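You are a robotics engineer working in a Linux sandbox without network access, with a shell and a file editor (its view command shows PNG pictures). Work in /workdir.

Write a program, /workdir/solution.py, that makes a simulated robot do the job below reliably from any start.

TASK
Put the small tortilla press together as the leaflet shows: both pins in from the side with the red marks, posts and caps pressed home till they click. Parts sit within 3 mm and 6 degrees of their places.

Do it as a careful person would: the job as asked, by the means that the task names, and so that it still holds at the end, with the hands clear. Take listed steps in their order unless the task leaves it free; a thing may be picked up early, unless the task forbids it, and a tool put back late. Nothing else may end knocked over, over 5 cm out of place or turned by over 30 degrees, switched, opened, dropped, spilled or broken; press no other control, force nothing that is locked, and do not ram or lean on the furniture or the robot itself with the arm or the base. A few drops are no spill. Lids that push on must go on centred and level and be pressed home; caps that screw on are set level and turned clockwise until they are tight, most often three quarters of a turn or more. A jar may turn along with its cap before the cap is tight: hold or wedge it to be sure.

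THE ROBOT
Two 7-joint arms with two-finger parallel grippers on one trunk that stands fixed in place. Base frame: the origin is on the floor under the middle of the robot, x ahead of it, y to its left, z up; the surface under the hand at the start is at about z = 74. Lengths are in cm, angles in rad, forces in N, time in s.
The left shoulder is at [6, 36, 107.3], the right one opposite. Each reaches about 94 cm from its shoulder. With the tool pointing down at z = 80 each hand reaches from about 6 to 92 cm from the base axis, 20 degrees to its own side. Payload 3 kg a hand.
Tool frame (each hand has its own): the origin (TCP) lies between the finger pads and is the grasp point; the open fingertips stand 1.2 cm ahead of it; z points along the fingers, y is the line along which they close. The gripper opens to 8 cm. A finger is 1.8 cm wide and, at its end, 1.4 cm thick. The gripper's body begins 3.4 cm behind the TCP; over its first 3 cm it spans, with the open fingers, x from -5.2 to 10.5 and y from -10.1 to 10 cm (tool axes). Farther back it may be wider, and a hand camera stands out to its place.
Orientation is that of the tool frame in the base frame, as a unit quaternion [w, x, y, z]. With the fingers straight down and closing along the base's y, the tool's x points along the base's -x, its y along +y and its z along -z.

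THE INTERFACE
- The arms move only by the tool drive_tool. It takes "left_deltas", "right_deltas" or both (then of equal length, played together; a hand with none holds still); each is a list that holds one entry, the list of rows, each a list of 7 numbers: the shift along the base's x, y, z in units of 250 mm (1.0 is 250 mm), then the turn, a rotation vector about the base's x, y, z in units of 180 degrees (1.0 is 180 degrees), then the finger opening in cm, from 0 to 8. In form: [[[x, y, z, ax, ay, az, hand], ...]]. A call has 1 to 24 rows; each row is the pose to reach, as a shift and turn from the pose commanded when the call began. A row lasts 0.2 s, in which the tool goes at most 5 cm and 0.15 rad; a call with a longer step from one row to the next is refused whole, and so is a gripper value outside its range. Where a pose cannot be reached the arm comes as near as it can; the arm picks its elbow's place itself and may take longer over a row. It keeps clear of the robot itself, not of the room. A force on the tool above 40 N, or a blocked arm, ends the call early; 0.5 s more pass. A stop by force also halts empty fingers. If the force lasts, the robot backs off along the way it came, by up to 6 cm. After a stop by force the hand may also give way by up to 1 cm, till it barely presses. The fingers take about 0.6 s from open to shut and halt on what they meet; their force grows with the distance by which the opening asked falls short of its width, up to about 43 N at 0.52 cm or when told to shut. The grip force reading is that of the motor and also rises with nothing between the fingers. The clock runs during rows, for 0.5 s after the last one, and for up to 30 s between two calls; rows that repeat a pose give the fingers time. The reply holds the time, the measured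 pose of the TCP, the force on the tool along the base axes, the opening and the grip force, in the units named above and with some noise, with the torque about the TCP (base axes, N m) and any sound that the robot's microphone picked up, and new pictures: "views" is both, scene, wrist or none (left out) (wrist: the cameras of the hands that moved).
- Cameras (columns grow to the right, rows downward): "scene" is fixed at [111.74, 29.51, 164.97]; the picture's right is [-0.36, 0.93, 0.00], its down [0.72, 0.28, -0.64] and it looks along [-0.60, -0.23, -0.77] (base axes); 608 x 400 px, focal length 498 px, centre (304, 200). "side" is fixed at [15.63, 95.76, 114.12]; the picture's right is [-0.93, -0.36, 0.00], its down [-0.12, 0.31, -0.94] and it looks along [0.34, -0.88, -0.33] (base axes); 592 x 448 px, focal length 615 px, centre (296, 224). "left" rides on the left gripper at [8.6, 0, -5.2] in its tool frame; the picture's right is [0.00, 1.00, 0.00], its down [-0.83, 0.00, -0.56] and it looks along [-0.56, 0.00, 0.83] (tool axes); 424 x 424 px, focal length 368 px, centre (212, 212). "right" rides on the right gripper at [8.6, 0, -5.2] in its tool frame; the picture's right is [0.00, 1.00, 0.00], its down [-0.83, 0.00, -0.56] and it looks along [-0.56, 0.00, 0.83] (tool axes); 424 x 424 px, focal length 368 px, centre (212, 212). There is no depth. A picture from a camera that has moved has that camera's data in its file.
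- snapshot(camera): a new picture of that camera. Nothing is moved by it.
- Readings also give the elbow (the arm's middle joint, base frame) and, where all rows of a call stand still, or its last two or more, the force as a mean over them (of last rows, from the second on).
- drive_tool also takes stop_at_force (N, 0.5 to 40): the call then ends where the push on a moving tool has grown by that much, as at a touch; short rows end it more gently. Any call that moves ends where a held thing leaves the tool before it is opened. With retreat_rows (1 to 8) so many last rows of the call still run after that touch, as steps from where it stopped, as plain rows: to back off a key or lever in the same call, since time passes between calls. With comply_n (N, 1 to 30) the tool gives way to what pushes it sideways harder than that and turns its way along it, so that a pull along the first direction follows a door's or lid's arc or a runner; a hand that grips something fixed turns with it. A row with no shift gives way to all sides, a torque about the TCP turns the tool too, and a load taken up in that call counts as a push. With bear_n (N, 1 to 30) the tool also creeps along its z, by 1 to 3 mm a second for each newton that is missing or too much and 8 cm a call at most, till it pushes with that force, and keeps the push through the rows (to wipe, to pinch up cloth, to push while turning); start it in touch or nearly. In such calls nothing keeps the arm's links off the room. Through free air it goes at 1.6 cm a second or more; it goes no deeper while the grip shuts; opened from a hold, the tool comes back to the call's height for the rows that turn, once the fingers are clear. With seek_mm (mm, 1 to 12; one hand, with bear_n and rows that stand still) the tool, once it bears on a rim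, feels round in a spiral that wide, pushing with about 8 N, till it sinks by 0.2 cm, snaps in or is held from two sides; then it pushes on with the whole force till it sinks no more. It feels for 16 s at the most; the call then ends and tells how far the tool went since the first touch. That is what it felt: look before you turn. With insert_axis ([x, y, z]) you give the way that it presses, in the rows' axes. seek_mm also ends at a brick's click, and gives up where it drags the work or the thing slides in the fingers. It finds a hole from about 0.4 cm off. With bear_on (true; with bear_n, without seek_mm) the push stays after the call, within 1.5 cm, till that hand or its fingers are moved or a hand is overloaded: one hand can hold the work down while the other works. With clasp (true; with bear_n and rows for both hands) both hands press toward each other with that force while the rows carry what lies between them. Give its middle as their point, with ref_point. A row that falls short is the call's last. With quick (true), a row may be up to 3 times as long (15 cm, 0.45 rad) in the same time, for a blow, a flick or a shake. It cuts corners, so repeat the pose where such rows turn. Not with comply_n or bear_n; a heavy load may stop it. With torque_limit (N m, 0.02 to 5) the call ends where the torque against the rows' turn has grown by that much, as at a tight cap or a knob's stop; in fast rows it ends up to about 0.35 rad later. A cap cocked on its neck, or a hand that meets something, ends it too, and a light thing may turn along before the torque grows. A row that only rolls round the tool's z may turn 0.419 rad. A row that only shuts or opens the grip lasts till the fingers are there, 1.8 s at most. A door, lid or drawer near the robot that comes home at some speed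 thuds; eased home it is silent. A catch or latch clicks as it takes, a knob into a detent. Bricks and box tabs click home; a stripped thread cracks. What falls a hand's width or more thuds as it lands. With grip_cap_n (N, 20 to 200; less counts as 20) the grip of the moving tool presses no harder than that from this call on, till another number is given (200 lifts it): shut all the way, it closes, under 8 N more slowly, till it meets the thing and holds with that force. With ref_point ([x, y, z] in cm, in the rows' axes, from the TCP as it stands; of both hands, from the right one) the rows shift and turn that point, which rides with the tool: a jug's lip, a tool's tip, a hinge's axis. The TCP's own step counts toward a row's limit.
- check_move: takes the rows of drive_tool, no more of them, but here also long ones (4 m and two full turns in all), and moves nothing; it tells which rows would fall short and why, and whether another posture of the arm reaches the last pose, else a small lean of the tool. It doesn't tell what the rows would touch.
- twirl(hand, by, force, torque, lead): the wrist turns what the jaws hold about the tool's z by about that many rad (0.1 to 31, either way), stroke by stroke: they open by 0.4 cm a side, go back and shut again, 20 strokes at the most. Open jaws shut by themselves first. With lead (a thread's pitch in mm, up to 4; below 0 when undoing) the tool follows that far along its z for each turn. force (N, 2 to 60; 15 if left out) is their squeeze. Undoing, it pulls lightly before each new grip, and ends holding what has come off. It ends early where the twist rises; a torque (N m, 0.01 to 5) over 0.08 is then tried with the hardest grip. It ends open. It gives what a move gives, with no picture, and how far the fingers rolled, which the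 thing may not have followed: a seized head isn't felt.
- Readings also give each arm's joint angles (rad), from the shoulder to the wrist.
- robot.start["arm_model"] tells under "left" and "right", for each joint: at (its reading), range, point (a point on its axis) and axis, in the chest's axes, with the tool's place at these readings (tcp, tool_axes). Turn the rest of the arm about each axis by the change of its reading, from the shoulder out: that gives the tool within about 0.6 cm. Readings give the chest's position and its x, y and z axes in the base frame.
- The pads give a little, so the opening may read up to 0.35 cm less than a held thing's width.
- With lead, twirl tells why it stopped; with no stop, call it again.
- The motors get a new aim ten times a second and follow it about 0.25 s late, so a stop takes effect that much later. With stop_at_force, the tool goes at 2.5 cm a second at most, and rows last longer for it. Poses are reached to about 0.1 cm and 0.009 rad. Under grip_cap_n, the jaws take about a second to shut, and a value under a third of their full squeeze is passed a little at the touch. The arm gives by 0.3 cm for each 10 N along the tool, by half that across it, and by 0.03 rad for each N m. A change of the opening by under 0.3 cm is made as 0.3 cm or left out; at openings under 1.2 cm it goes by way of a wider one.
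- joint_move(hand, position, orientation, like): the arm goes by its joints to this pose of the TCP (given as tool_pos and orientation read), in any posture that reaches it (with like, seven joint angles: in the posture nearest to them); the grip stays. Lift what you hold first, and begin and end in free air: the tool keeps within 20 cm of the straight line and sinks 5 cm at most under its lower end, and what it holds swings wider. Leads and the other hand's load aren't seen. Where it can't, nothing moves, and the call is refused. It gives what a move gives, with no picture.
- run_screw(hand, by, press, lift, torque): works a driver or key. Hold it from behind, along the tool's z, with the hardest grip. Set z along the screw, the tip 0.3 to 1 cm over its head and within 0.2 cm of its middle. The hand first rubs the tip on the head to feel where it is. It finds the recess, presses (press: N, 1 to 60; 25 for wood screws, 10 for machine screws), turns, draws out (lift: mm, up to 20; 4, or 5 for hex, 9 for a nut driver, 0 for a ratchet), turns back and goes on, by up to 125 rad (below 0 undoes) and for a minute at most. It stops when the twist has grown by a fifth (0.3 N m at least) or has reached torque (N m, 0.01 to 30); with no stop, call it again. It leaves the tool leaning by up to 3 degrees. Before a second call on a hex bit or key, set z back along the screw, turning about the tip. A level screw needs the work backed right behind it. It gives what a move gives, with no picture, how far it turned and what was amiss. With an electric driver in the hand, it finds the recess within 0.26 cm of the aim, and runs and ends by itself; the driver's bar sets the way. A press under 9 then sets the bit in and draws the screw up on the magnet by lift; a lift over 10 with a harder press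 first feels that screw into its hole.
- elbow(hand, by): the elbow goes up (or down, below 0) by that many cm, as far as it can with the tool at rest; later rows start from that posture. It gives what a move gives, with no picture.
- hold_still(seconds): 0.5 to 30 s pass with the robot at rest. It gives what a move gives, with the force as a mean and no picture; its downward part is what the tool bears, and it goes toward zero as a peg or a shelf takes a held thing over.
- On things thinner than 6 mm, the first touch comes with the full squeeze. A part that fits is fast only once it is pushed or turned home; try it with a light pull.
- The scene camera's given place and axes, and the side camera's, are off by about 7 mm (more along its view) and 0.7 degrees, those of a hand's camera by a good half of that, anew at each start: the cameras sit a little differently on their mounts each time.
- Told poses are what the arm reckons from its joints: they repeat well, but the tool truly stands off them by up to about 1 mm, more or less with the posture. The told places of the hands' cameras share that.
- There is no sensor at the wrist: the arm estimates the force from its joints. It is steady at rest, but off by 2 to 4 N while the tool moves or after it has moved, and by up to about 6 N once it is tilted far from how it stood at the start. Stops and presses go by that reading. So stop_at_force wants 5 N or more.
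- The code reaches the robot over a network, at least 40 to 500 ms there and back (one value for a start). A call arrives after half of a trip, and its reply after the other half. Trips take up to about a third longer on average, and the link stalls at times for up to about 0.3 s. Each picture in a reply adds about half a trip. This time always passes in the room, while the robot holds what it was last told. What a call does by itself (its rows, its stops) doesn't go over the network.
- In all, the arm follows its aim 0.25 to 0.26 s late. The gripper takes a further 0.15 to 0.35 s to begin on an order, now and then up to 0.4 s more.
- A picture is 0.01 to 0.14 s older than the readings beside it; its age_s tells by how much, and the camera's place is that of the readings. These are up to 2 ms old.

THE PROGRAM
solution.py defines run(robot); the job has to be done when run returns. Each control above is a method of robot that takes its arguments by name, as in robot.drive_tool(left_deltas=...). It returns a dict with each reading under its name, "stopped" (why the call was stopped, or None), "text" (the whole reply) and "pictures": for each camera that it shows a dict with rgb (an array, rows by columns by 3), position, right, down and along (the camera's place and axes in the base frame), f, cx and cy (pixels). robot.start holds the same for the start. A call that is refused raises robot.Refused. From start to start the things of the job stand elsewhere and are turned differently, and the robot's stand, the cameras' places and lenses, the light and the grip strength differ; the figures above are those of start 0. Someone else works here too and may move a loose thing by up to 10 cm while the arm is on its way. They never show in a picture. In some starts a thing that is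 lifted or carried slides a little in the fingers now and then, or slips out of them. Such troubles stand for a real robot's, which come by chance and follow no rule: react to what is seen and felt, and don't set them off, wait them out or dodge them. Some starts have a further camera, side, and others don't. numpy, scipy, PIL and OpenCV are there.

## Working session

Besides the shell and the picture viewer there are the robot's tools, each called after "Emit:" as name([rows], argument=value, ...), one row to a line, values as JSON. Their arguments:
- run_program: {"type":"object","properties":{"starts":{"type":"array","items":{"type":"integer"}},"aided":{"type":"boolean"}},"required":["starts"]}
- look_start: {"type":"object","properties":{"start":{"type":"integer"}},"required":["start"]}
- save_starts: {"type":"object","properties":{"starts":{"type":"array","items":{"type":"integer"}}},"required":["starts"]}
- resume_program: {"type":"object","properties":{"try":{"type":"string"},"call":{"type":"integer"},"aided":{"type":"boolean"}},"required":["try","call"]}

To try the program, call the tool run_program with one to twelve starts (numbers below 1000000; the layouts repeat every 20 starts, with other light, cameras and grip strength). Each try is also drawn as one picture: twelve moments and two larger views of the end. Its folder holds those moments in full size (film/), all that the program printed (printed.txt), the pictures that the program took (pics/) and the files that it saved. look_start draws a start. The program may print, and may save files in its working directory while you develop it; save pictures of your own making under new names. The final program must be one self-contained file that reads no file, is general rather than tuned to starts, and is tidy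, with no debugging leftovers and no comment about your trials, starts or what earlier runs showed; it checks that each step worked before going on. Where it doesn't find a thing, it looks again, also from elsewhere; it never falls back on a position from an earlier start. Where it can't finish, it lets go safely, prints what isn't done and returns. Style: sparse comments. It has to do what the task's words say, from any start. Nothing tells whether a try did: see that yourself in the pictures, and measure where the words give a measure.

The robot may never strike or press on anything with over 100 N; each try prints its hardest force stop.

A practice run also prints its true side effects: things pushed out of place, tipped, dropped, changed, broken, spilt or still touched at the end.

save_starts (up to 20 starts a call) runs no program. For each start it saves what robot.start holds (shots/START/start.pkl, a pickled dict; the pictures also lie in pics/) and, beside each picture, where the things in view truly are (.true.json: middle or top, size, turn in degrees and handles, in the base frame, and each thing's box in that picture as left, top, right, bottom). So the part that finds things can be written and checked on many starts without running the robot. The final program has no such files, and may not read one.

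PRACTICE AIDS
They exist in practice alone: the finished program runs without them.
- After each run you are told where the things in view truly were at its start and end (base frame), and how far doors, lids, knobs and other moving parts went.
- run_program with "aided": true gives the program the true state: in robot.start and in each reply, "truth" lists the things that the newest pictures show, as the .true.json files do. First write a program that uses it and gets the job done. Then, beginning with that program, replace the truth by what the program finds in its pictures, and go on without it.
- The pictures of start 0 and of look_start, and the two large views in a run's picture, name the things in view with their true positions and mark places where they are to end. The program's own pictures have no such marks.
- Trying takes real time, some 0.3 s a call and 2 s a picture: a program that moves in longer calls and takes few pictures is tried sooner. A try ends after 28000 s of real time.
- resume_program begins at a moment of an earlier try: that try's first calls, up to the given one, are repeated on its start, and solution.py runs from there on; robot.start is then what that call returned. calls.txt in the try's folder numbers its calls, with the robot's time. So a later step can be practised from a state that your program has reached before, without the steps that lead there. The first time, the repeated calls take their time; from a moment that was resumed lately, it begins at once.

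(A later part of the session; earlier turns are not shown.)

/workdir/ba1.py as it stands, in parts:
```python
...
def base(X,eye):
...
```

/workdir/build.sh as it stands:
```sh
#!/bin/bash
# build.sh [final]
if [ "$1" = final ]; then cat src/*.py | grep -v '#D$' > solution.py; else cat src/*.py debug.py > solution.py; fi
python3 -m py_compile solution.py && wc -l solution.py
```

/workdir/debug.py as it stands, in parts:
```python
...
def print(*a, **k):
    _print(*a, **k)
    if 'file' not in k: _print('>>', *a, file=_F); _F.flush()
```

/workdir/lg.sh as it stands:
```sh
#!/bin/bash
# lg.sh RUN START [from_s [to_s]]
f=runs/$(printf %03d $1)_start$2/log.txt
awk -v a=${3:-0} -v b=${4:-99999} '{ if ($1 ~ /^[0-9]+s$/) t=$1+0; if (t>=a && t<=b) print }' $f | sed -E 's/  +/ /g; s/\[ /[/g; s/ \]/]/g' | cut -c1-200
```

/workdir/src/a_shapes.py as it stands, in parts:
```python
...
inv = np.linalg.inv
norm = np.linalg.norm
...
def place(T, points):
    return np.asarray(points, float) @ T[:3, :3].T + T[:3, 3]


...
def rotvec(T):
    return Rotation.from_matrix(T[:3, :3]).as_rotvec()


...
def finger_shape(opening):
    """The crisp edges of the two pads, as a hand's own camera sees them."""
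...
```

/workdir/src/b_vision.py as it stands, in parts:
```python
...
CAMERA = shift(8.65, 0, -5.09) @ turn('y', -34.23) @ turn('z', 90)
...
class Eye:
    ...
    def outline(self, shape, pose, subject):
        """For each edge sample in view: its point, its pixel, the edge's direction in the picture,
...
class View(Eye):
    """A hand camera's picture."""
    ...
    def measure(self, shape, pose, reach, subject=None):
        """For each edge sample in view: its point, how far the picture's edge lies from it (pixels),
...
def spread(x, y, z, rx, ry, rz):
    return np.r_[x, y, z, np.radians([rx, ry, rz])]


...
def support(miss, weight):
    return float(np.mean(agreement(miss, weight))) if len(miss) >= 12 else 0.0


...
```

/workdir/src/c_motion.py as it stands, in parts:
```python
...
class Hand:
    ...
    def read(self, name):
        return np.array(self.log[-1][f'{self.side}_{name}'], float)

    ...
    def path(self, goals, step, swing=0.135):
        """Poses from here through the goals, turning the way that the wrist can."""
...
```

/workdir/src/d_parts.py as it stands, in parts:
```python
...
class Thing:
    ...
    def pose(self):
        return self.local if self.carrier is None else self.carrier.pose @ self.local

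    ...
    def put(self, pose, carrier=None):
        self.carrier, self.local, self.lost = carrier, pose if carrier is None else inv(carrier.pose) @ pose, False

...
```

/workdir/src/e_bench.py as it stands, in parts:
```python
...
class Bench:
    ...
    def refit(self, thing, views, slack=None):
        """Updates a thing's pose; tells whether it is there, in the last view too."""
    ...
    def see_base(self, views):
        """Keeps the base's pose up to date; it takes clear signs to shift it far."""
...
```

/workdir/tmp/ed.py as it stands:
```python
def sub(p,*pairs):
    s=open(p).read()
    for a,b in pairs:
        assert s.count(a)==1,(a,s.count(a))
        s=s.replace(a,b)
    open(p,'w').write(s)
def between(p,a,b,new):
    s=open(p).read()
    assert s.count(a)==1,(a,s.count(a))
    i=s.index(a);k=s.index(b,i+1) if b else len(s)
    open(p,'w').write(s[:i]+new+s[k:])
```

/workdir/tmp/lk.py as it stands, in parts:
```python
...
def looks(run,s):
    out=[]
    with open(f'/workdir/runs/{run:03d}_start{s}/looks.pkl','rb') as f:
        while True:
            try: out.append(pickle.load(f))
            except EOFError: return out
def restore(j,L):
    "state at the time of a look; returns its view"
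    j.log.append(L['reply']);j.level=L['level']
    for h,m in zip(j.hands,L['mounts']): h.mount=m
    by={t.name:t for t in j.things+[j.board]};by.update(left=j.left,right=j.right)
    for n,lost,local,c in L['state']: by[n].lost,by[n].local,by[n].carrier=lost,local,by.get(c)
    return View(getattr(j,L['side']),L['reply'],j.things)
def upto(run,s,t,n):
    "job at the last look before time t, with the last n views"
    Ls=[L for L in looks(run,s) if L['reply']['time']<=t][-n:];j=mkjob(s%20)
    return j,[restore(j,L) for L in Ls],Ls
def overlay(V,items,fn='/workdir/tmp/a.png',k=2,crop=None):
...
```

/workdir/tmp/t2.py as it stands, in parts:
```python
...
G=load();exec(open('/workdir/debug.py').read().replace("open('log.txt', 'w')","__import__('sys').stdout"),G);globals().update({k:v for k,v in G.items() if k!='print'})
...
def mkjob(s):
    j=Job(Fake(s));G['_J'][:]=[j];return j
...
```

View /workdir/runs/030_start28/film.png

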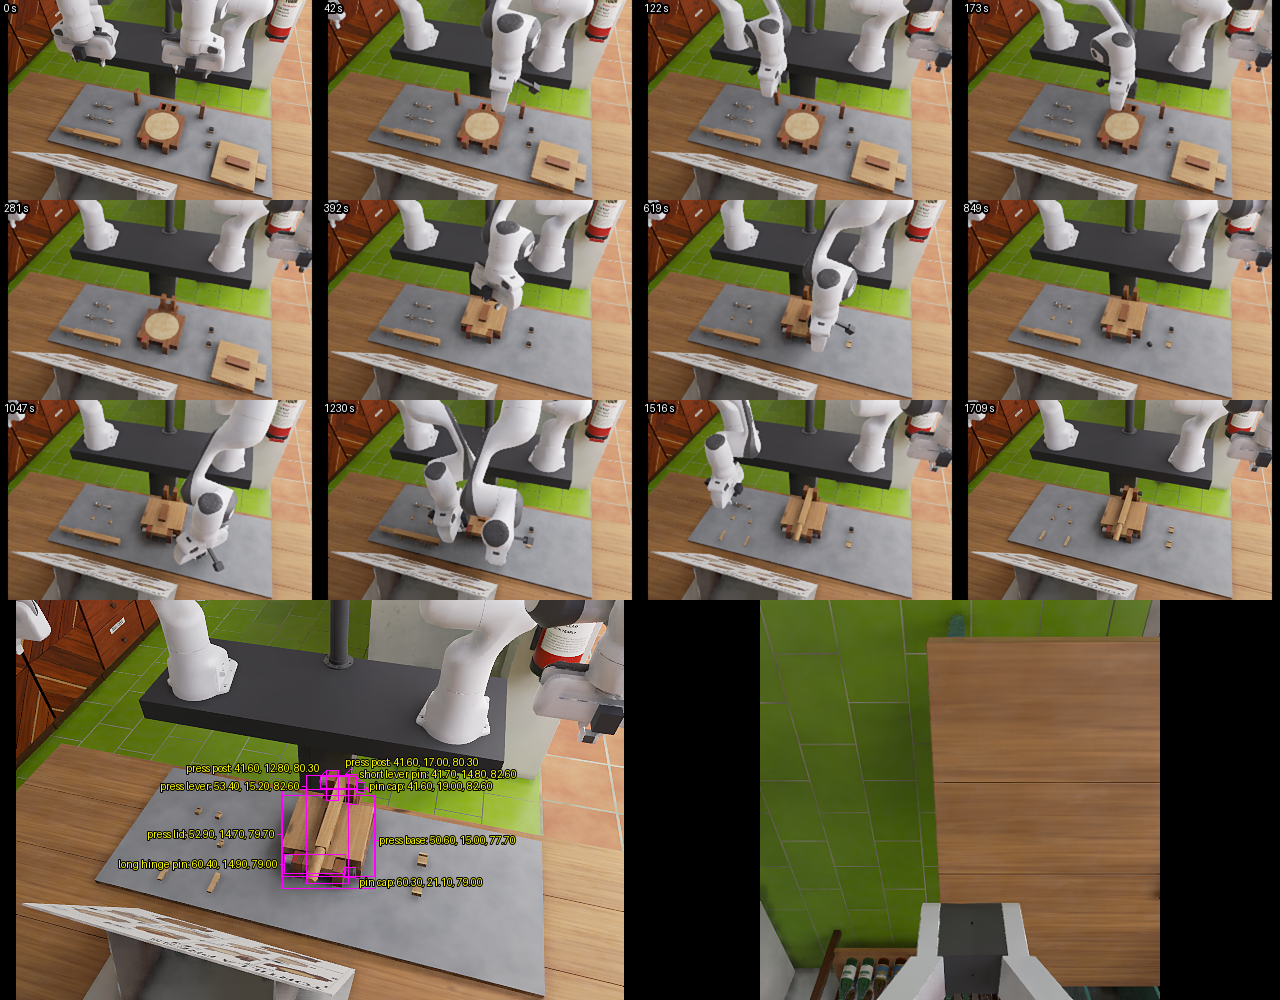

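```bash
cd /workdir && ./lg.sh 30 38 100 520 | cut -c1-170 | awk '/^ check/{c++; if(c>3) next} !/^ check/{c=0} {print}'; echo; grep -B6 -A3 '40 N' runs/030_start30/log.txt | cut -c1-170; echo; grep -B8 -A3 'Trouble' runs/030_start29/log.txt | sed -E 's/  +/ /g'| cut -c1-190
```

```text
106s study first post 2 58 0.02 0.02 0.03 
106s find first post @[36.47 17.74 80.24] -89 0.87 0.87 31 ERR [-0.03 -0.07 0.07] tilt 0
106s face first post 0.60 -0.39 
106s refit short pin's cap @[42.44 22.89 76.38] 91 0.62 0.62 ERR [0.04 -0.01 -0.02] tilt 90
106s take first post left 0.30 0.27 2.92 1.80 
121s unwind left [0.09 -0.51 -0.6 2.6 -0.34 1. -0.26] 
127s refit first post @[36.46 17.73 80.24] -88 0.83 0.89 ERR [-0.04 -0.08 0.07] tilt 0
132s gripped first post 2.90 2.92 
 ! 134s left [36.46 17.81 84.95] ['stopped in row 5 (left hand): the held thing left the tool; the commanded pose is now the measured one']
>> Trouble: the first post slipped out of the left hand.
149s study first post 2 25 0.12 0.12 0.15 
149s find first post @[36.53 17.64 80.25] -90 0.92 0.91 35 ERR [0.03 -0.06 0.08] tilt 0
160s study first post 2 58 0.02 0.02 0.03 
160s find first post @[36.52 17.66 80.21] -88 0.88 0.88 31 ERR [0.02 -0.05 0.04] tilt 0
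160s face first post 0.60 -0.36 
160s refit short pin's cap @[42.42 22.89 76.34] 92 0.63 0.61 ERR [0.02 -0.01 -0.06] tilt 90
160s take first post left 0.46 0.21 2.92 1.80 
177s refit first post @[36.53 17.65 80.22] -88 0.83 0.90 ERR [0.03 -0.05 0.05] tilt 0
182s gripped first post 2.88 2.92 
196s study first post 2 1 0.06 0.07 0.04 
202s see base @[46.96 4.05 77.99] -89 0.76 0.76 0.00 ERR [-0.04 0.05 0.09] tilt 0
202s held first post @[37.89 6.52 83.89] -89 0.53 54 [-0.07 -0.04 0.25 | 0.2 21.1 -0.2] ERR [-0.03 -0.64 1.88] tilt 22
202s goal first post [-2.12 -9.80 1.10 | 0.0 0.0 0.0] 
210s probe first post 0.00 0.00 0 1.16 -0.80 1.00 1.70 
211s post down first post 0.08 0.03 0.05 
236s press first post False 19.40 15 
>> Trouble: the first post did not click home.
240s set down first post @[55.53 16.22 80.24] -89 [55.53 16.21 75.24 | -0.0 -0.0 -88.6] 21.09 ERR [17.63 8.72 -1.83] tilt 22
258s study first post 2 71 0.02 0.02 0.03 
258s find first post @[55.58 19.37 76.03] -42 0.87 0.71 31 ERR [-0.03 0.04 -0.08] tilt 90
258s face first post 0.60 -0.38 
258s refit long pin's cap @[49.4 23.03 76.38] 91 0.72 0.67 ERR [-0. -0.07 -0.02] tilt 90
272s study first post 2 64 0.02 0.02 0.02 
272s find first post @[55.58 19.36 76.04] -36 0.97 0.75 31 ERR [-0.04 0.03 -0.07] tilt 90
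272s face first post 0.60 -0.39 
272s refit long pin's cap @[49.44 23.02 76.32] 90 0.47 0.50 ERR [0.04 -0.08 -0.08] tilt 90
272s take first post left 0.22 0.25 2.92 1.80 
281s refit first post @[55.57 19.36 76.04] -41 0.75 0.74 ERR [-0.05 0.03 -0.07] tilt 90
287s gripped first post 2.86 2.92 
289s set down first post @[35.25 27.73 76.09] -81 [35.13 32.72 76.08 | 68.2 69.9 -68.3] 0.24 ERR [-20.38 8.4 -0.02] tilt 90
308s study first post 2 25 0.02 0.02 0.03 
308s find first post @[35.25 27.67 76.03] -24 0.81 0.62 31 ERR [0.03 0.04 -0.07] tilt 90
308s face first post 0.60 -0.39 
308s take first post left 1.05 0.30 2.92 1.80 
317s refit first post @[35.25 27.67 76.04] -51 0.75 0.74 ERR [0.03 0.04 -0.07] tilt 90
323s gripped first post 2.86 2.92 
324s set down first post @[36.61 -28.26 76.11] -81 [36.48 -23.26 76.11 | 68.2 69.9 -68.3] 0.42 ERR [-0.52 -17.09 -3.09] tilt 0
356s study first post 2 47 0.02 0.02 0.02 
356s find first post @[36.7 -28.24 76.08] -35 0.91 0.66 31 ERR [-0.02 0.03 -0.03] tilt 90
356s face first post 0.60 -0.36 
356s take first post right 4.20 29.68 2.92 1.10 
372s refit first post @[36.7 -28.24 76.08] -36 0.83 0.90 ERR [-0.03 0.03 -0.02] tilt 90
378s gripped first post 2.90 2.92 
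 ! 384s right [37.1 -18.7 93.21] ['heard: thud', 'stopped in row 17 (right hand): the held thing left the tool; the commanded pose is now the measured one']
>> Trouble: the first post slipped out of the right hand.
400s study first post 2 25 0.06 0.07 0.09 
400s find first post @[37.5 -18.82 76.2] -57 1.06 0.82 35 ERR [0.03 0.01 0.1] tilt 90
418s study first post 2 70 0.02 0.02 0.02 
418s find first post @[37.49 -18.82 76.07] -55 0.91 0.68 31 ERR [0.03 0.01 -0.03] tilt 90
418s face first post 0.60 -0.39 
418s refit second post @[37.12 -10.21 80.25] -89 0.80 0.81 ERR [0.02 -0.01 0.08] tilt 0
418s refit short pin @[43.42 -24.51 76.23] 91 0.57 0.49 ERR [0.01 -0.01 0.03] tilt 90
418s take first post right 3.63 29.86 2.92 1.80 
429s unwind right [-0.24 -0.43 -0.29 2.61 -0.14 0.95 -0.41] 
435s refit first post @[37.49 -18.81 76.08] 8 0.83 0.85 ERR [0.02 0.02 -0.02] tilt 90
440s gripped first post 2.90 2.92 
460s study first post 2 17 0.05 0.05 0.02 
465s see base @[47.01 3.95 77.93] -89 0.73 0.78 0.06 ERR [0.01 -0.05 0.03] tilt 0
465s held first post @[38. 5.82 84.] 91 0.72 2 [0.08 -0.03 -0.10 | -0.1 -0.0 0.0] ERR [0. -0.08 0.03] tilt 0
465s goal first post [-2.12 -9.80 1.10 | 0.0 0.0 180.0] 
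469s probe first post 0.00 0.00 0 1.21 1.90 -2.20 -0.10 
471s post down first post -0.04 0.02 0.12 
474s press first post True 14.00 2 
487s study second post 2 62 0.02 0.02 0.02 
487s find second post @[37.1 -10.14 80.28] -89 0.91 0.91 31 ERR [0. 0.06 0.11] tilt 0
487s face second post 0.24 -0.16 
487s take second post right 0.24 0.21 2.92 1.80 
498s refit second post @[37.12 -10.15 80.28] -88 0.80 0.81 ERR [0.02 0.05 0.11] tilt 0
504s gripped second post 2.88 2.92 
519s study second post 2 1 0.12 0.08 0.06 


 check right fall short: row 6, 7, 8, 9 (row 6: joint 1 at its end (1 is at the shoulder); short by 1.6 cm and 0.122 rad; another posture of th
 check right fall short: row 4, 5, 6, 7, 8 (row 4: joint 1 at its end (1 is at the shoulder); short by 2.3 cm and 0.175 rad; another posture of
 check right fall short: row 3, 4, 5, 6, 7, 8, 9 (row 3: joint 1 at its end (1 is at the shoulder); short by 2.9 cm and 0.0 rad; another postur
 check right fall short: row 4, 5, 6, 7, 8, 9, 10 (row 4: joint 1 at its end (1 is at the shoulder); short by 4.7 cm and 0.401 rad; another pos
 check right fall short: row 6, 7, 8, 9, 10 (row 6: joint 1 at its end (1 is at the shoulder); short by 2.5 cm and 0.209 rad; another posture o
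 check right fall short: row 4, 5, 6, 7, 8, 9 (row 4: joint 1 at its end (1 is at the shoulder); short by 1.7 cm and 0.14 rad; another posture 
 check right fall short: row 4, 5, 6, 7, 8, 9, 10, 11 (row 4: joint 1 at its end (1 is at the shoulder); short by 2.7 cm and 0.0 rad; another p
 check right fall short: row 7, 8, 9, 10, 11 (row 7: joint 1 at its end (1 is at the shoulder); short by 4.9 cm and 0.419 rad; another posture 
>> Trouble: the right hand has no clear way.
 check right fall short: row 4, 5, 6 (row 4: joint 1 at its end (1 is at the shoulder); short by 4.6 cm and 0.384 rad; another posture of the a
 check right fall short: row 4, 5, 6 (row 4: joint 1 at its end (1 is at the shoulder); short by 4.6 cm and 0.401 rad; another posture of the a
 check right fall short: row 3, 4, 5, 6, 7, 8 (row 3: joint 1 at its end (1 is at the shoulder); short by 0.6 cm and 0.052 rad; another posture
--
 check right fall short: row 6, 7, 8, 9 (row 6: joint 1 at its end (1 is at the shoulder); short by 1.6 cm and 0.122 rad; another posture of th
 check right fall short: row 4, 5, 6, 7, 8 (row 4: joint 1 at its end (1 is at the shoulder); short by 2.3 cm and 0.175 rad; another posture of
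 check right fall short: row 3, 4, 5, 6, 7, 8, 9 (row 3: joint 1 at its end (1 is at the shoulder); short by 2.9 cm and 0.0 rad; another postur
 check right fall short: row 4, 5, 6, 7, 8, 9, 10 (row 4: joint 1 at its end (1 is at the shoulder); short by 4.7 cm and 0.401 rad; another pos
 check right fall short: row 6, 7, 8, 9, 10 (row 6: joint 1 at its end (1 is at the shoulder); short by 2.6 cm and 0.209 rad; another posture o
 check right fall short: row 4, 5, 6, 7, 8, 9 (row 4: joint 1 at its end (1 is at the shoulder); short by 1.8 cm and 0.14 rad; another posture 
 check right fall short: row 4, 5, 6, 7, 8, 9, 10, 11 (row 4: joint 1 at its end (1 is at the shoulder); short by 2.7 cm and 0.0 rad; another p
 check right fall short: row 7, 8, 9, 10, 11 (row 7: joint 1 at its end (1 is at the shoulder); short by 4.9 cm and 0.419 rad; another posture 
>> Trouble: the right hand has no clear way.
543s set down lever @[ 64.53 -11.61 76.35] 0 [64.57 -23.41 76.34 | 0.0 -0.0 0.2] 0.14 ERR [-5.77 -9.31 0.05] tilt 0
565s study lever 2 54 0.02 0.03 0.03 
565s find lever @[ 64.23 -11.71 76.65] 0 1.00 0.80 31 ERR [ 0.03 -0.01 0.05] tilt 19
```

```bash
cd /workdir && python3 - <<'E'
import sys; sys.path.insert(0,'tmp')
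from ed import *
sub('tmp/lk.py',("    return View(getattr","    p=L['reply']['pictures'][L['side']];getattr(j,L['side']).focal=p['f']\n    return View(getattr"))
E
cd tmp && cat > t12.py <<'E'
from lk import *
j,V,Ls=upto(30,38,200,3)
for L in Ls: print(L['side'],L['reply']['time'],[(t['centre'],t.get('tilt')) for t in L['reply']['truth'] if t['name']=='press post'],L['reply']['left_tool_pos'],L['reply']['left_grip_width'])
p=j.posts[0];overlay(V,[(p,p.pose)],k=1)
E
python3 t12.py; grep -h ' held ' ../runs/02[2-9]*/log.txt ../runs/030*/log.txt | sed -E 's/  +/ /g; s/\[ /[/g' | awk '{ if ($0 ~ /post|lid|lever/) print }' | sed -E 's/@[^]]*\]//' | awk '{n=$3; if(n=="first"||n=="second"){n="post";s=$6} else s=$5; a[n]=a[n]" "s} END{for(k in a) print k, a[k]}'
```

```text
left 186.9 [([37.9, 7.5, 81.1], 22), ([37.1, -10.2, 79.2], 0)] [37.93, 5.91, 85.72] 2.82
right 191.6 [([37.9, 7.5, 81.1], 22), ([37.1, -10.2, 79.2], 0)] [37.93, 5.91, 85.72] 2.82
right 196.3 [([37.9, 7.5, 81.1], 22), ([37.1, -10.2, 79.2], 0)] [37.93, 5.94, 85.71] 2.82
lid  0.70 0.70 0.70 0.73 0.70 0.68 0.69 0.69 0.70 0.70 0.66 0.63 0.64 0.74 0.70 0.72 0.72 0.64 0.71 0.75 0.77 0.67 0.74 0.68 0.69
lever  0.82 0.76 0.77 0.76 0.84 0.81 0.72 0.73 0.80 0.75 0.75 0.80 0.85 0.78 0.82 0.83 0.75 0.74 0.75 0.78 0.66 0.82
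post  0.82 0.79 0.80 0.82 0.79 0.72 0.68 0.81 0.82 0.80 0.75 0.83 0.82 0.80 0.76 0.77 0.73 0.75 0.78 0.82 0.76 0.57 0.71 0.65 0.77 0.72 0.77 0.84 0.74 0.82 0.76 0.76 0.70 0.82 0.85 0.81 0.78 0.76 0.55 0.82 0.79 0.75 0.73 0.86 0.79 0.76 0.83 0.75 0.77 0.80 0.75 0.53 0.72 0.74
```

View /workdir/tmp/a.png

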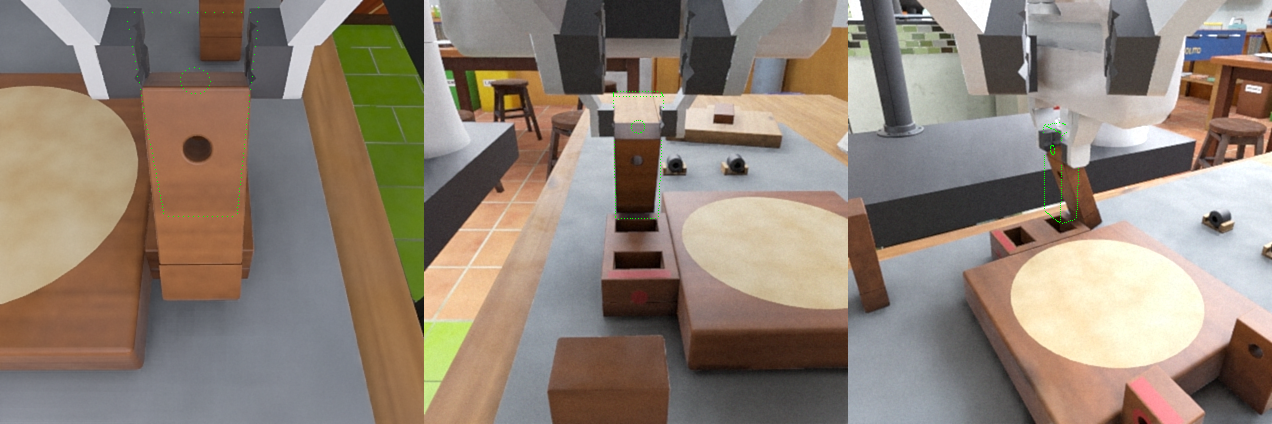

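```bash
cd /workdir && python3 - <<'E'
import glob,re,numpy as np
for f in sorted(glob.glob('runs/0[12][0-9]_*/log.txt')+glob.glob('runs/030*/log.txt')):
    for l in open(f):
        m=re.match(r"(\d+)s held (.*?) @.*?\] -?\d+ ([\d.]+) (\d+) \[(.*?)\|(.*?)\] +ERR \[(.*?)\]",l)
        if m:
            t=np.array(m[5].split(),float);r=np.array(m[6].split(),float);e=np.array(m[7].split(),float)
            if np.linalg.norm(t)>.35 or abs(r).max()>2.5 or np.linalg.norm(e)>.3: print(f[5:-8],m[1],m[2],m[3],t,r,e)
E
grep -h 'refit' runs/02[2-9]*/log.txt runs/030*/log.txt | python3 -c "
import sys,re,numpy as np
for l in sys.stdin:
    m=re.match(r'(\d+)s refit (.*?) @.*?\] -?\d+ ([\d.]+) ([\d.]+) +ERR \[(.*?)\]',l)
    if m:
        e=np.linalg.norm(np.array(m[5].split(),float));s,la=float(m[3]),float(m[4])
        if (e>.4 and la>.12) or (e<.4 and la<.45): print(m[1],m[2],s,la,round(e,2))
"
```

```text
018_start1 458 long pin's cap 0.55 [ 0.19  0.   -0.09] [-0.  -5.7  0. ] [0.08 0.02 0.03]
018_start12 497 long pin's cap 0.60 [-0.23  0.   -0.11] [-0.  -2.7 -0. ] [-0.   -0.08  0.04]
018_start2 305 lid 0.71 [-0.02 -0.02  0.57] [ 0.3  0.3 -0.1] [-0.02 -0.03 -0.  ]
018_start2 696 short pin's cap 0.56 [ 0.11 -0.07 -0.04] [ 0.  -3.6  0.1] [-0.03  0.06 -0.03]
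023_start3 210 second post 0.82 [0.04 0.04 1.13] [-0.1 -0.2 -0.3] [-0.02 -0.03  0.01]
024_start4 486 long pin 0.56 [ 0.21 -0.12 -0.26] [ 0.   0.9 -0. ] [ 0.2  -0.12  0.25]
024_start7 326 lid 0.64 [0.02 0.09 0.82] [-0.1  1.  -0.1] [-0.01 -0.08  0.06]
029_start9 1189 short pin's cap 0.61 [-0.12  0.07  0.1 ] [-0.   3.4  0.2] [0.1  0.08 0.03]
030_start28 234 second post 0.55 [-0.22  0.06 -0.24] [ 0.3 -0.1 -0.2] [ 0.04 -0.19  0.28]
030_start38 202 first post 0.53 [-0.07 -0.04  0.25] [ 0.2 21.1 -0.2] [-0.03 -0.64  1.88]
030_start38 650 lid 0.69 [ 0.03 -0.05  0.48] [-0.2 -0.2 -0.2] [-0.02  0.02  0.13]
552 long pin's cap 0.44 0.24 0.1
534 long pin's cap 0.41 0.13 7.0
321 lever 0.0 0.0 0.2
332 short pin's cap 0.61 0.61 0.65
122 short pin's cap 0.26 0.26 0.16
266 long pin 0.66 0.0 0.09
371 lever 0.8 0.77 1.32
289 long pin 0.24 0.32 48.57
289 long pin's cap 0.41 0.34 0.13
271 long pin 0.05 0.54 51.5
635 short pin 0.49 0.49 7.04
775 long pin 0.54 0.4 0.1
192 short pin's cap 0.26 0.24 0.11
328 long pin's cap 0.37 0.33 0.26
429 long pin 0.44 0.2 5.72
657 short pin 0.39 0.13 7.75
109 short pin's cap 0.26 0.27 0.22
556 lever 0.76 0.0 0.32
```

```bash
cd /workdir && grep '  !' runs/030_start30/log.txt | cut -c1-200; grep -B3 -A2 'limit' runs/030_start30/log.txt | cut -c1-150; cat > solution.py <<'E'
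import numpy as np
def run(robot):
    s=robot.start
    for k in s:
        if k.startswith(('left','right')): print(k,s[k])
    rows=[[0,-y/25,0,0,0,0,0] for y in (0.5,1,1.5,2,3,4)]
    print(robot.check_move(left_deltas=[rows])['text'])
    for d in (8,16):
        r=[[0,0,0,d/180,0,0,0]]*6
        print(d,robot.check_move(left_deltas=[rows],right_deltas=[r])['text'])
    print(robot.drive_tool(left_deltas=[rows[:4]],stop_at_force=5)['text'])
    robot.snapshot(camera='scene')
E
```

```text
(no output)
```

Emit:
resume_program(try="030_start33", call=450)

```text
start 33: the program ran to its end; ended at 858 s after 5 calls; force stops 1, the hardest at 40 N; side effects: tp pivot is still touched; tp pivot cap is still touched; picture: runs/031_start33/film.png
truly, at the start (base frame, cm): press base middle [41.7, 1.1, 77.7], turned -89.0 degrees; press lid middle [39.4, 37.6, 76.9], turned 178.0 degrees; press lever middle [53.9, -25.2, 76.9], turned -179.0 degrees; long hinge pin middle [44.8, -25.0, 76.2], turned -179.0 degrees; short lever pin middle [37.9, -26.8, 76.2], turned -179.0 degrees; press post middle [31.3, 15.0, 79.2], turned -89.0 degrees; press post middle [31.7, -13.0, 79.2], turned -89.0 degrees; pin cap middle [44.3, 20.2, 76.4], turned 1.0 degrees; pin cap middle [37.3, 20.1, 76.4], turned 1.0 degrees; grey work board middle [42.5, 1.2, 75.1], turned -89.0 degrees; tortilla press leaflet middle [72.6, -1.3, 87.3], turned -89.0 degrees
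truly, at the end (base frame, cm): press base middle [38.9, 1.3, 77.7], turned -88.0 degrees; press lid middle [41.1, 1.3, 79.7], turned -88.0 degrees; press lever middle [41.7, 1.4, 82.6], turned -88.0 degrees; long hinge pin middle [48.7, 1.4, 79.0], turned -178.0 degrees; short lever pin middle [29.9, 0.9, 82.6], turned -178.0 degrees; press post middle [29.8, 3.1, 80.3], turned -88.0 degrees; press post middle [30.0, -1.1, 80.3], turned -88.0 degrees; pin cap middle [48.5, 7.6, 79.0], turned 2.0 degrees; pin cap middle [29.7, 7.0, 83.7], turned 8.0 degrees; grey work board middle [42.5, 1.2, 75.1], turned -89.0 degrees; tortilla press leaflet middle [72.6, -1.3, 87.3], turned -89.0 degrees
left_tool_pos [29.68, 7.69, 84.73]
left_orientation [-0.003, 0.696, 0.718, 0.0]
left_ft_force [0.4, -0.6, 1.4]
left_ft_torque [0.08, 0.01, 0.18]
left_grip_width 1.68
left_finger_force 40.7
left_joint angles [0.387, -0.017, 0.492, 2.82, 0.021, 0.342, -0.681]
left_elbow [10.8, 29.81, 139.0]
right_tool_pos [30.01, -4.94, 83.26]
right_orientation [-0.132, 0.703, -0.685, -0.138]
right_ft_force [0.7, -1.3, 1.9]
right_ft_torque [-0.12, 0.11, 0.07]
right_grip_width 0.0
right_finger_force 32.2
right_joint angles [0.688, 0.115, 0.335, 2.704, 1.539, 0.173, -2.094]
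right_elbow [13.1, -26.69, 137.8]
right joints allow a turn about the tool's z of [4.189, -1.571]
left hand would fall short: row 2, 3, 4, 5, 6 (row 2: the arm would meet the other arm; short by 0.7 cm and 0.0 rad; no clear posture reaches the last pose from here; it does with the tool turned by [0.0, 0.262, 0.0] rad about the base axes)
8 left hand would fall short: row 5, 6 (row 5: the arm would meet the other arm; short by 0.6 cm and 0.0 rad; no clear posture reaches the last pose from here; it does with the tool turned by [0.0, 0.262, 0.0] rad about the base axes)
16 every row is in reach
time: 858.2
left_tool_pos: [29.69, 7.37, 84.76]
left_orientation: [-0.003, 0.696, 0.718, 0.0]
left_ft_force: [0.2, -0.6, 1.0]
left_ft_torque: [0.08, 0.03, 0.07]
left_grip_width: 1.68
left_finger_force: 41.0
left_joint angles: [0.389, -0.01, 0.494, 2.812, 0.012, 0.344, -0.668]
left_elbow: [10.89, 29.81, 139.0]
left hand out of reach, approached as far as the arm can: row 2 (row 2: the arm would meet the other arm; short by 0.7 cm and 0.0 rad)
right_tool_pos: [30.02, -4.94, 83.27]
right_orientation: [-0.133, 0.703, -0.685, -0.137]
right_ft_force: [0.8, -1.1, 1.9]
right_ft_torque: [-0.12, 0.1, 0.07]
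right_grip_width: 0.0
right_finger_force: 32.4
right_joint angles: [0.688, 0.115, 0.335, 2.704, 1.539, 0.173, -2.094]
right_elbow: [13.1, -26.69, 137.8]
left joints allow a turn about the tool's z of: [2.967, -2.618]
chest position: [0.01, 0.0, 107.29]
chest axes: [[1.0, 0.0, 0.0], [0.0, 1.0, 0.0], [0.0, 0.0, 1.0]]
stops so far: 1, the hardest at 40 N
```

```bash
cd /workdir && ./build.sh && cd tmp && cat > t13.py <<'E'
from lk import *
import re,glob
G['note']=lambda *a:None
res={}
for d in sorted(glob.glob('/workdir/runs/030_*')+glob.glob('/workdir/runs/024_*')):
    run,s=map(int,re.findall(r'\d+',d.split('/')[-1]));Ls=looks(run,s);txt=open(d+'/log.txt').read().split('\n')
    for k,l in enumerate(txt):
        m=re.match(r"(\d+)s see base",l)
        if not m: continue
        t=int(m[1])+.6;S=[L for L in Ls if L['reply']['time']<=t][-2:]
        if not any(n=='long pin' and c=='base' for n,_,_,c in S[-1]['state']): continue
        tr=[x for L in S for x in L['reply']['truth']];tb=[x for x in tr if x['name']=='press base']
        if not tb: continue
        for mode in 'abc':
            j=mkjob(s%20);V=[restore(j,L) for L in S];b=j.base
            try:
              if mode=='a': j.see_base(V)
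              else:
                loose=[p for p in (j.lid,j.lever) if p.carrier is b]
                if mode=='c':
                    j.see_base(V)
                    for p in loose: j.refit(p,V,spread(.3,.1,.1,.5,.5,2))
                poses=[p.pose for p in loose]
                for p,T in zip(loose,poses): p.put(T)
                j.see_base(V)
            except Trouble: print('lost',run,s,t,mode);continue
            e=place(b.pose,(0,-.8,2.5))-tb[-1]['centre']
            pe=[place(b.pose@p.seat,(5.65 if p is j.pins[0] else 3.65,0,0))-x['centre'] for p,n in zip(j.pins,('long hinge pin','short lever pin')) if p.carrier is b for x in tr[::-1] if x['name']==n][-1:]
            res.setdefault(mode,[]).append(np.r_[e,pe[0] if pe else [np.nan]*3,s,t])
for m,r in res.items():
    r=np.array(r);ok=r[:,6]!=28;print(m,len(r),'mean',np.nanmean(r[ok,:6],0),'sd',np.nanstd(r[ok,:6],0),'max',np.nanmax(abs(r[ok,:6]),0));print('   28:',np.nanmean(r[~ok,:6],0),np.nanmax(abs(r[~ok,:6]),0))
E
python3 t13.py
```

```text
1897 solution.py
a 102 mean [-0.02 -0.01  0.04 -0.03  0.02  0.03] sd [0.06 0.05 0.02 0.06 0.2  0.03] max [0.2  0.12 0.1  0.2  1.03 0.09]
   28: [-0.01 -0.21  0.13  0.01 -0.19  0.11] [0.14 0.43 0.29 0.05 0.42 0.26]
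b 102 mean [-0.01 -0.01  0.03 -0.02  0.03  0.03] sd [0.05 0.06 0.03 0.07 0.24 0.03] max [0.19 0.15 0.11 0.2  1.26 0.1 ]
   28: [ 0.   -0.21  0.12  0.02 -0.22  0.1 ] [0.14 0.39 0.3  0.08 0.42 0.28]
c 102 mean [-0.01 -0.01  0.03 -0.02  0.03  0.03] sd [0.06 0.06 0.03 0.07 0.24 0.03] max [0.18 0.14 0.12 0.18 1.26 0.09]
   28: [-0.   -0.2   0.13  0.01 -0.19  0.11] [0.15 0.41 0.3  0.07 0.42 0.27]
```

```bash
cd /workdir && grep -E 'calibrate|see base' runs/030_start28/log.txt | sed -E 's/  +/ /g' | cut -c1-130 | head -12; cd tmp && cat > t12.py <<'E'
from lk import *
j,V,Ls=upto(30,28,1081,2)
print(j.level,j.base.pose[2,3],rotvec(j.base.pose),j.lid.local[:3,3],[(t['name'],t['centre'],t['yaw']) for t in Ls[-1]['reply']['truth'][:3]])
j.see_base(V);overlay(V,[(j.base,j.base.pose)],k=2)
E
python3 t12.py
```

```text
47s calibrate base @[55.55 14.98 77.89] -91 0.87 4 0.04 -0.28 -0.26 ERR [-0.05 -0.02 -0.01] tilt 0
72s calibrate base @[55.54 14.95 78.07] -91 0.84 4 -0.29 0.16 -0.04 ERR [-0.06 -0.05 0.17] tilt 0
157s see base @[55.54 14.98 77.88] -91 0.60 0.80 0.14 ERR [-0.06 -0.02 -0.02] tilt 0
234s see base @[55.62 14.78 78.18] -91 0.27 0.50 0.37 ERR [ 0.02 -0.22 0.28] tilt 0
367s see base @[50.63 15.17 78.11] -90 0.23 0.52 0.24 ERR [-0.07 0.07 0.21] tilt 0
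397s see base @[50.64 14.97 77.91] -90 0.46 0.63 0.22 ERR [-0.06 -0.13 0.01] tilt 0
522s see base @[50.67 14.96 77.9 ] -90 0.59 0.61 0.02 ERR [-0.03 -0.14 -0. ] tilt 0
625s see base @[50.66 15.02 77.92] -90 0.53 0.57 0.09 ERR [-0.14 -0.08 0.02] tilt 0
811s see base @[50.65 14.68 78.07] -90 0.25 0.46 0.32 ERR [ 0.05 -0.22 0.17] tilt 0
862s see base @[50.61 14.74 78.07] -89 0.43 0.58 0.05 ERR [ 0.01 -0.16 0.17] tilt 0
956s see base @[50.63 14.61 78.08] -90 0.33 0.41 0.11 ERR [ 0.03 -0.39 0.18] tilt 0
1006s see base @[50.62 14.76 78.08] -89 0.36 0.56 0.11 ERR [ 0.02 -0.24 0.18] tilt 0
75.27757353201991 75.37512559393717 [-0.   -0.   -1.55] [ 0.09 -0.11  2.71] [('press base', [50.6, 15.0, 77.7], -89.0), ('press lid', [52.9, 14.7, 79.7], -88.0), ('press lever', [67.1, -11.6, 76.9], 180.0)]
1070s see base @[50.64 14.63 78.07] -90 0.34 0.44 0.09  ERR [ 0.04 -0.37  0.17] tilt 0
```

View /workdir/tmp/a.png

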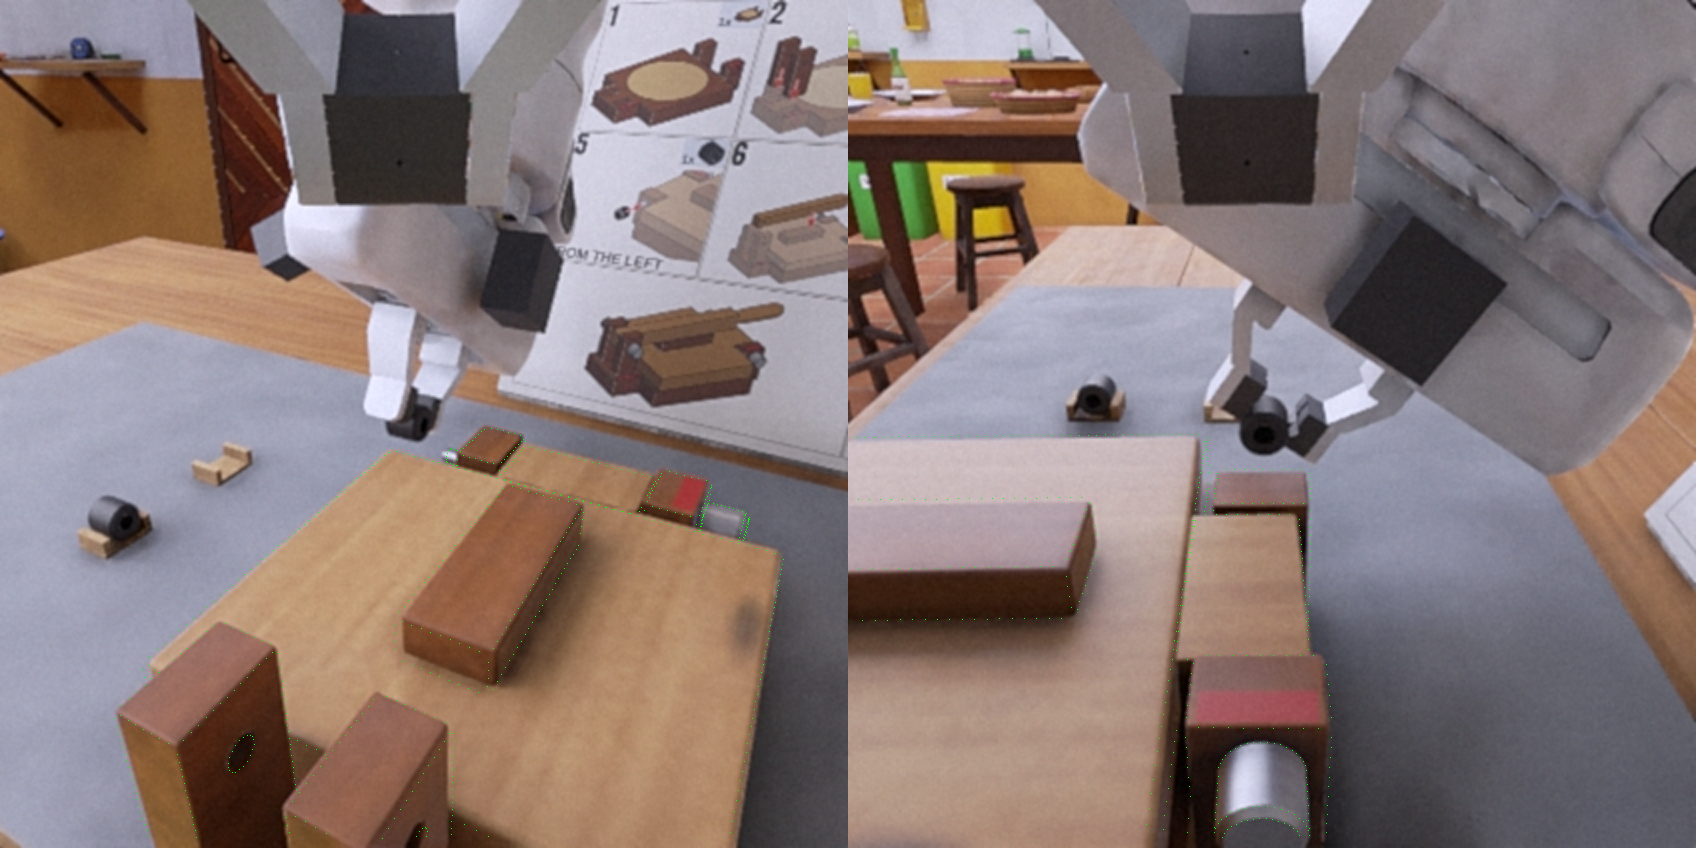

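```bash
cd /workdir && python3 - <<'E'
import glob,re,numpy as np
for f in sorted(glob.glob('runs/02[2-4]_*/log.txt')+glob.glob('runs/030*/log.txt')):
    out=[];see=[]
    for l in open(f):
        m=re.match(r"(\d+)s calibrate base @.*?\] -?\d+ ([\d.]+) (\d+) (.*?) +ERR \[(.*?)\]",l)
        if m: out.append('%s %s'%(m[2],np.array(m[5].split(),float)))
        m=re.match(r"(\d+)s see base.*ERR \[(.*?)\]",l)
        if m: see.append(np.array(m[2].split(),float))
    see=np.array(see);print(f[5:-8],*out,'see z',see[:,2].min(),see[:,2].max(),'xy max',abs(see[:,:2]).max())
E
```

```text
022_start1 0.88 [ 0.04 -0.03  0.08] 0.85 [ 0.03 -0.07  0.07] see z 0.01 0.07 xy max 0.09
022_start12 0.86 [0.06 0.02 0.07] 0.88 [0.04 0.02 0.06] see z 0.06 0.1 xy max 0.08Traceback (most recent call last):
  File "<stdin>", line 9, in <module>
IndexError: too many indices for array: array is 1-dimensional, but 2 were indexed
```

```bash
cd /workdir && cat > tmp/cals.py <<'E'
import glob,re,sys,numpy as np
for f in sorted(g for a in sys.argv[1:] for g in glob.glob(f'runs/{a}_*/log.txt')):
    out=[];see=[]
    for l in open(f):
        m=re.match(r"(\d+)s calibrate base @.*?\] -?\d+ ([\d.]+) (\d+) (.*?) +ERR \[(.*?)\]",l)
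        if m: out.append('%s %s'%(m[2],np.array(m[5].split(),float)))
        m=re.match(r"(\d+)s see base.*ERR \[(.*?)\]",l)
        if m: see.append(np.array(m[2].split(),float))
    see=np.array(see or [[0,0,0]]);print(f[5:-8],*out,'see z',see[:,2].min(),see[:,2].max(),'xy max',abs(see[:,:2]).max())
E
python3 tmp/cals.py 023 024 030; cd tmp && cat > t12.py <<'E'
from lk import *
j,V,Ls=upto(30,28,72.5,4);h=j.right
pose,score=G['calibrate'](h,V,j.base);print(pose[:3,3],score,(inv(CAMERA)@h.mount)[:3,3],np.degrees(rotvec(inv(CAMERA)@h.mount)))
ims=[]
for v in V:
    k=4;im=cv2.resize(v.rgb[...,::-1].astype(np.uint8),None,fx=k,fy=k,interpolation=cv2.INTER_CUBIC)
    p,uv,_,_=v.outline(finger_shape(v.opening),v.tool,h);_,miss,w,_=v.measure(finger_shape(v.opening),v.tool,2,h);print(v.opening,len(miss),support(miss,w),np.round(miss[::6],1))
    for u in uv: cv2.circle(im,tuple(int(x) for x in (u+.5)*k),1,(0,255,0),-1)
    ims.append(im[::-1,::-1][60:500,150:-150])
cv2.imwrite('a.png',np.vstack(ims[::2]+ims[3:]))
E
python3 t12.py
```

```text
023_start11 0.79 [ 0.01 -0.    0.13] 0.85 [-0.09 -0.01 -0.01] see z -0.03 0.12 xy max 0.15
023_start15 0.86 [-0.09 -0.09 -0.01] 0.88 [ 0.02 -0.01  0.04] see z 0.02 0.05 xy max 0.22
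023_start19 0.85 [ 0.02 -0.02  0.09] 0.87 [0.01 0.01 0.06] see z 0.04 0.09 xy max 0.03
023_start3 0.87 [ 0.04 -0.    0.07] 0.86 [ 0.08 -0.03  0.03] see z 0.01 0.03 xy max 0.08
023_start7 0.86 [-0.02 -0.02  0.05] 0.81 [ 0.05 -0.03  0.14] see z 0.1 0.11 xy max 0.13
023_start9 0.89 [-0.01  0.02  0.13] 0.84 [0.01 0.01 0.07] see z 0.02 0.12 xy max 0.12
024_start11 0.79 [-0.01  0.01  0.13] 0.86 [-0.09 -0.02 -0.  ] see z -0.03 0.05 xy max 0.18
024_start19 0.85 [ 0.02 -0.02  0.09] 0.87 [0.03 0.01 0.06] see z 0.05 0.09 xy max 0.07
024_start4 0.85 [ 0.08 -0.12  0.05] 0.83 [-0.03 -0.01  0.08] see z 0.01 0.08 xy max 0.15
024_start5 0.86 [0.05 0.08 0.05] 0.88 [ 0.06 -0.    0.05] see z -0.0 0.05 xy max 0.1
024_start6 0.88 [-0.    0.03  0.03] 0.83 [0.01 0.12 0.09] see z -0.05 0.11 xy max 0.15
024_start7 0.86 [-0.02 -0.01  0.05] 0.82 [ 0.05 -0.03  0.13] see z 0.02 0.11 xy max 0.13
024_start8 0.86 [0.01 0.03 0.07] 0.87 [-0.01  0.06  0.05] see z -0.0 0.06 xy max 0.2
024_start9 0.89 [0.01 0.02 0.12] 0.85 [0.01 0.01 0.08] see z 0.07 0.12 xy max 0.16
030_start21 0.89 [0.04 0.05 0.05] 0.86 [-0.01 -0.01  0.07] see z 0.03 0.07 xy max 0.1
030_start26 0.86 [-0.   0.   0.1] 0.89 [-0.06  0.01  0.02] see z -0.0 0.1 xy max 0.12
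030_start28 0.87 [-0.05 -0.02 -0.01] 0.84 [-0.06 -0.05  0.17] see z -0.02 0.29 xy max 0.43
030_start29 0.87 [-0.05  0.    0.07] 0.88 [-0.02  0.08  0.05] see z 0.04 0.06 xy max 0.1
030_start30 0.85 [-0.03  0.05  0.02] 0.85 [-0.08  0.08  0.07] see z 0.02 0.07 xy max 0.14
030_start33 0.89 [0.02 0.1  0.07] 0.88 [-0.06  0.02  0.01] see z 0.03 0.1 xy max 0.2
030_start34 0.87 [-0.01  0.05 -0.02] 0.84 [-0.03 -0.    0.04] see z 0.0 0.05 xy max 0.12
030_start36 0.87 [-0.03  0.01  0.06] 0.87 [-0.07  0.03  0.01] see z -0.01 0.05 xy max 0.07
030_start37 0.84 [-0.03  0.01  0.03] 0.87 [0.01 0.   0.05] see z 0.02 0.06 xy max 0.11
030_start38 0.87 [-0.04 -0.02  0.01] 0.85 [-0.05  0.05  0.09] see z 0.03 0.09 xy max 0.08
[56.34 14.93 75.37] 0.8363414153096027 [-0.29  0.16 -0.04] [-0.28  0.01  0.22]
6.02 96 0.8807985922298563 [ 0.3  0.5  0.4  0.8 -0.3  0.5 -0.3 -0.2  0.2  0.  -0.1 -0.8 -0.1 -0.4  0.7  0.5]
4.0 96 0.881870822996489 [ 0.   0.2  0.1 -0.  -0.3  0.6  0.2  0.1  0.4  0.2  0.  -0.7  1.2 -0.2  0.1  0.1]
4.0 96 0.8966094938051059 [-0.5  0.2 -0.1  0.1 -0.5  0.4  0.2  0.3  0.2  0.2  0.1 -0.4  1.   0.2 -0.4 -0.2]
1.98 96 0.8765542945008988 [-0.5 -0.4 -0.6 -0.6 -0.3  0.7  0.6  0.6  0.3  0.1  0.2 -0.2 -0.2 -0.4 -0.1 -0.2]
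```

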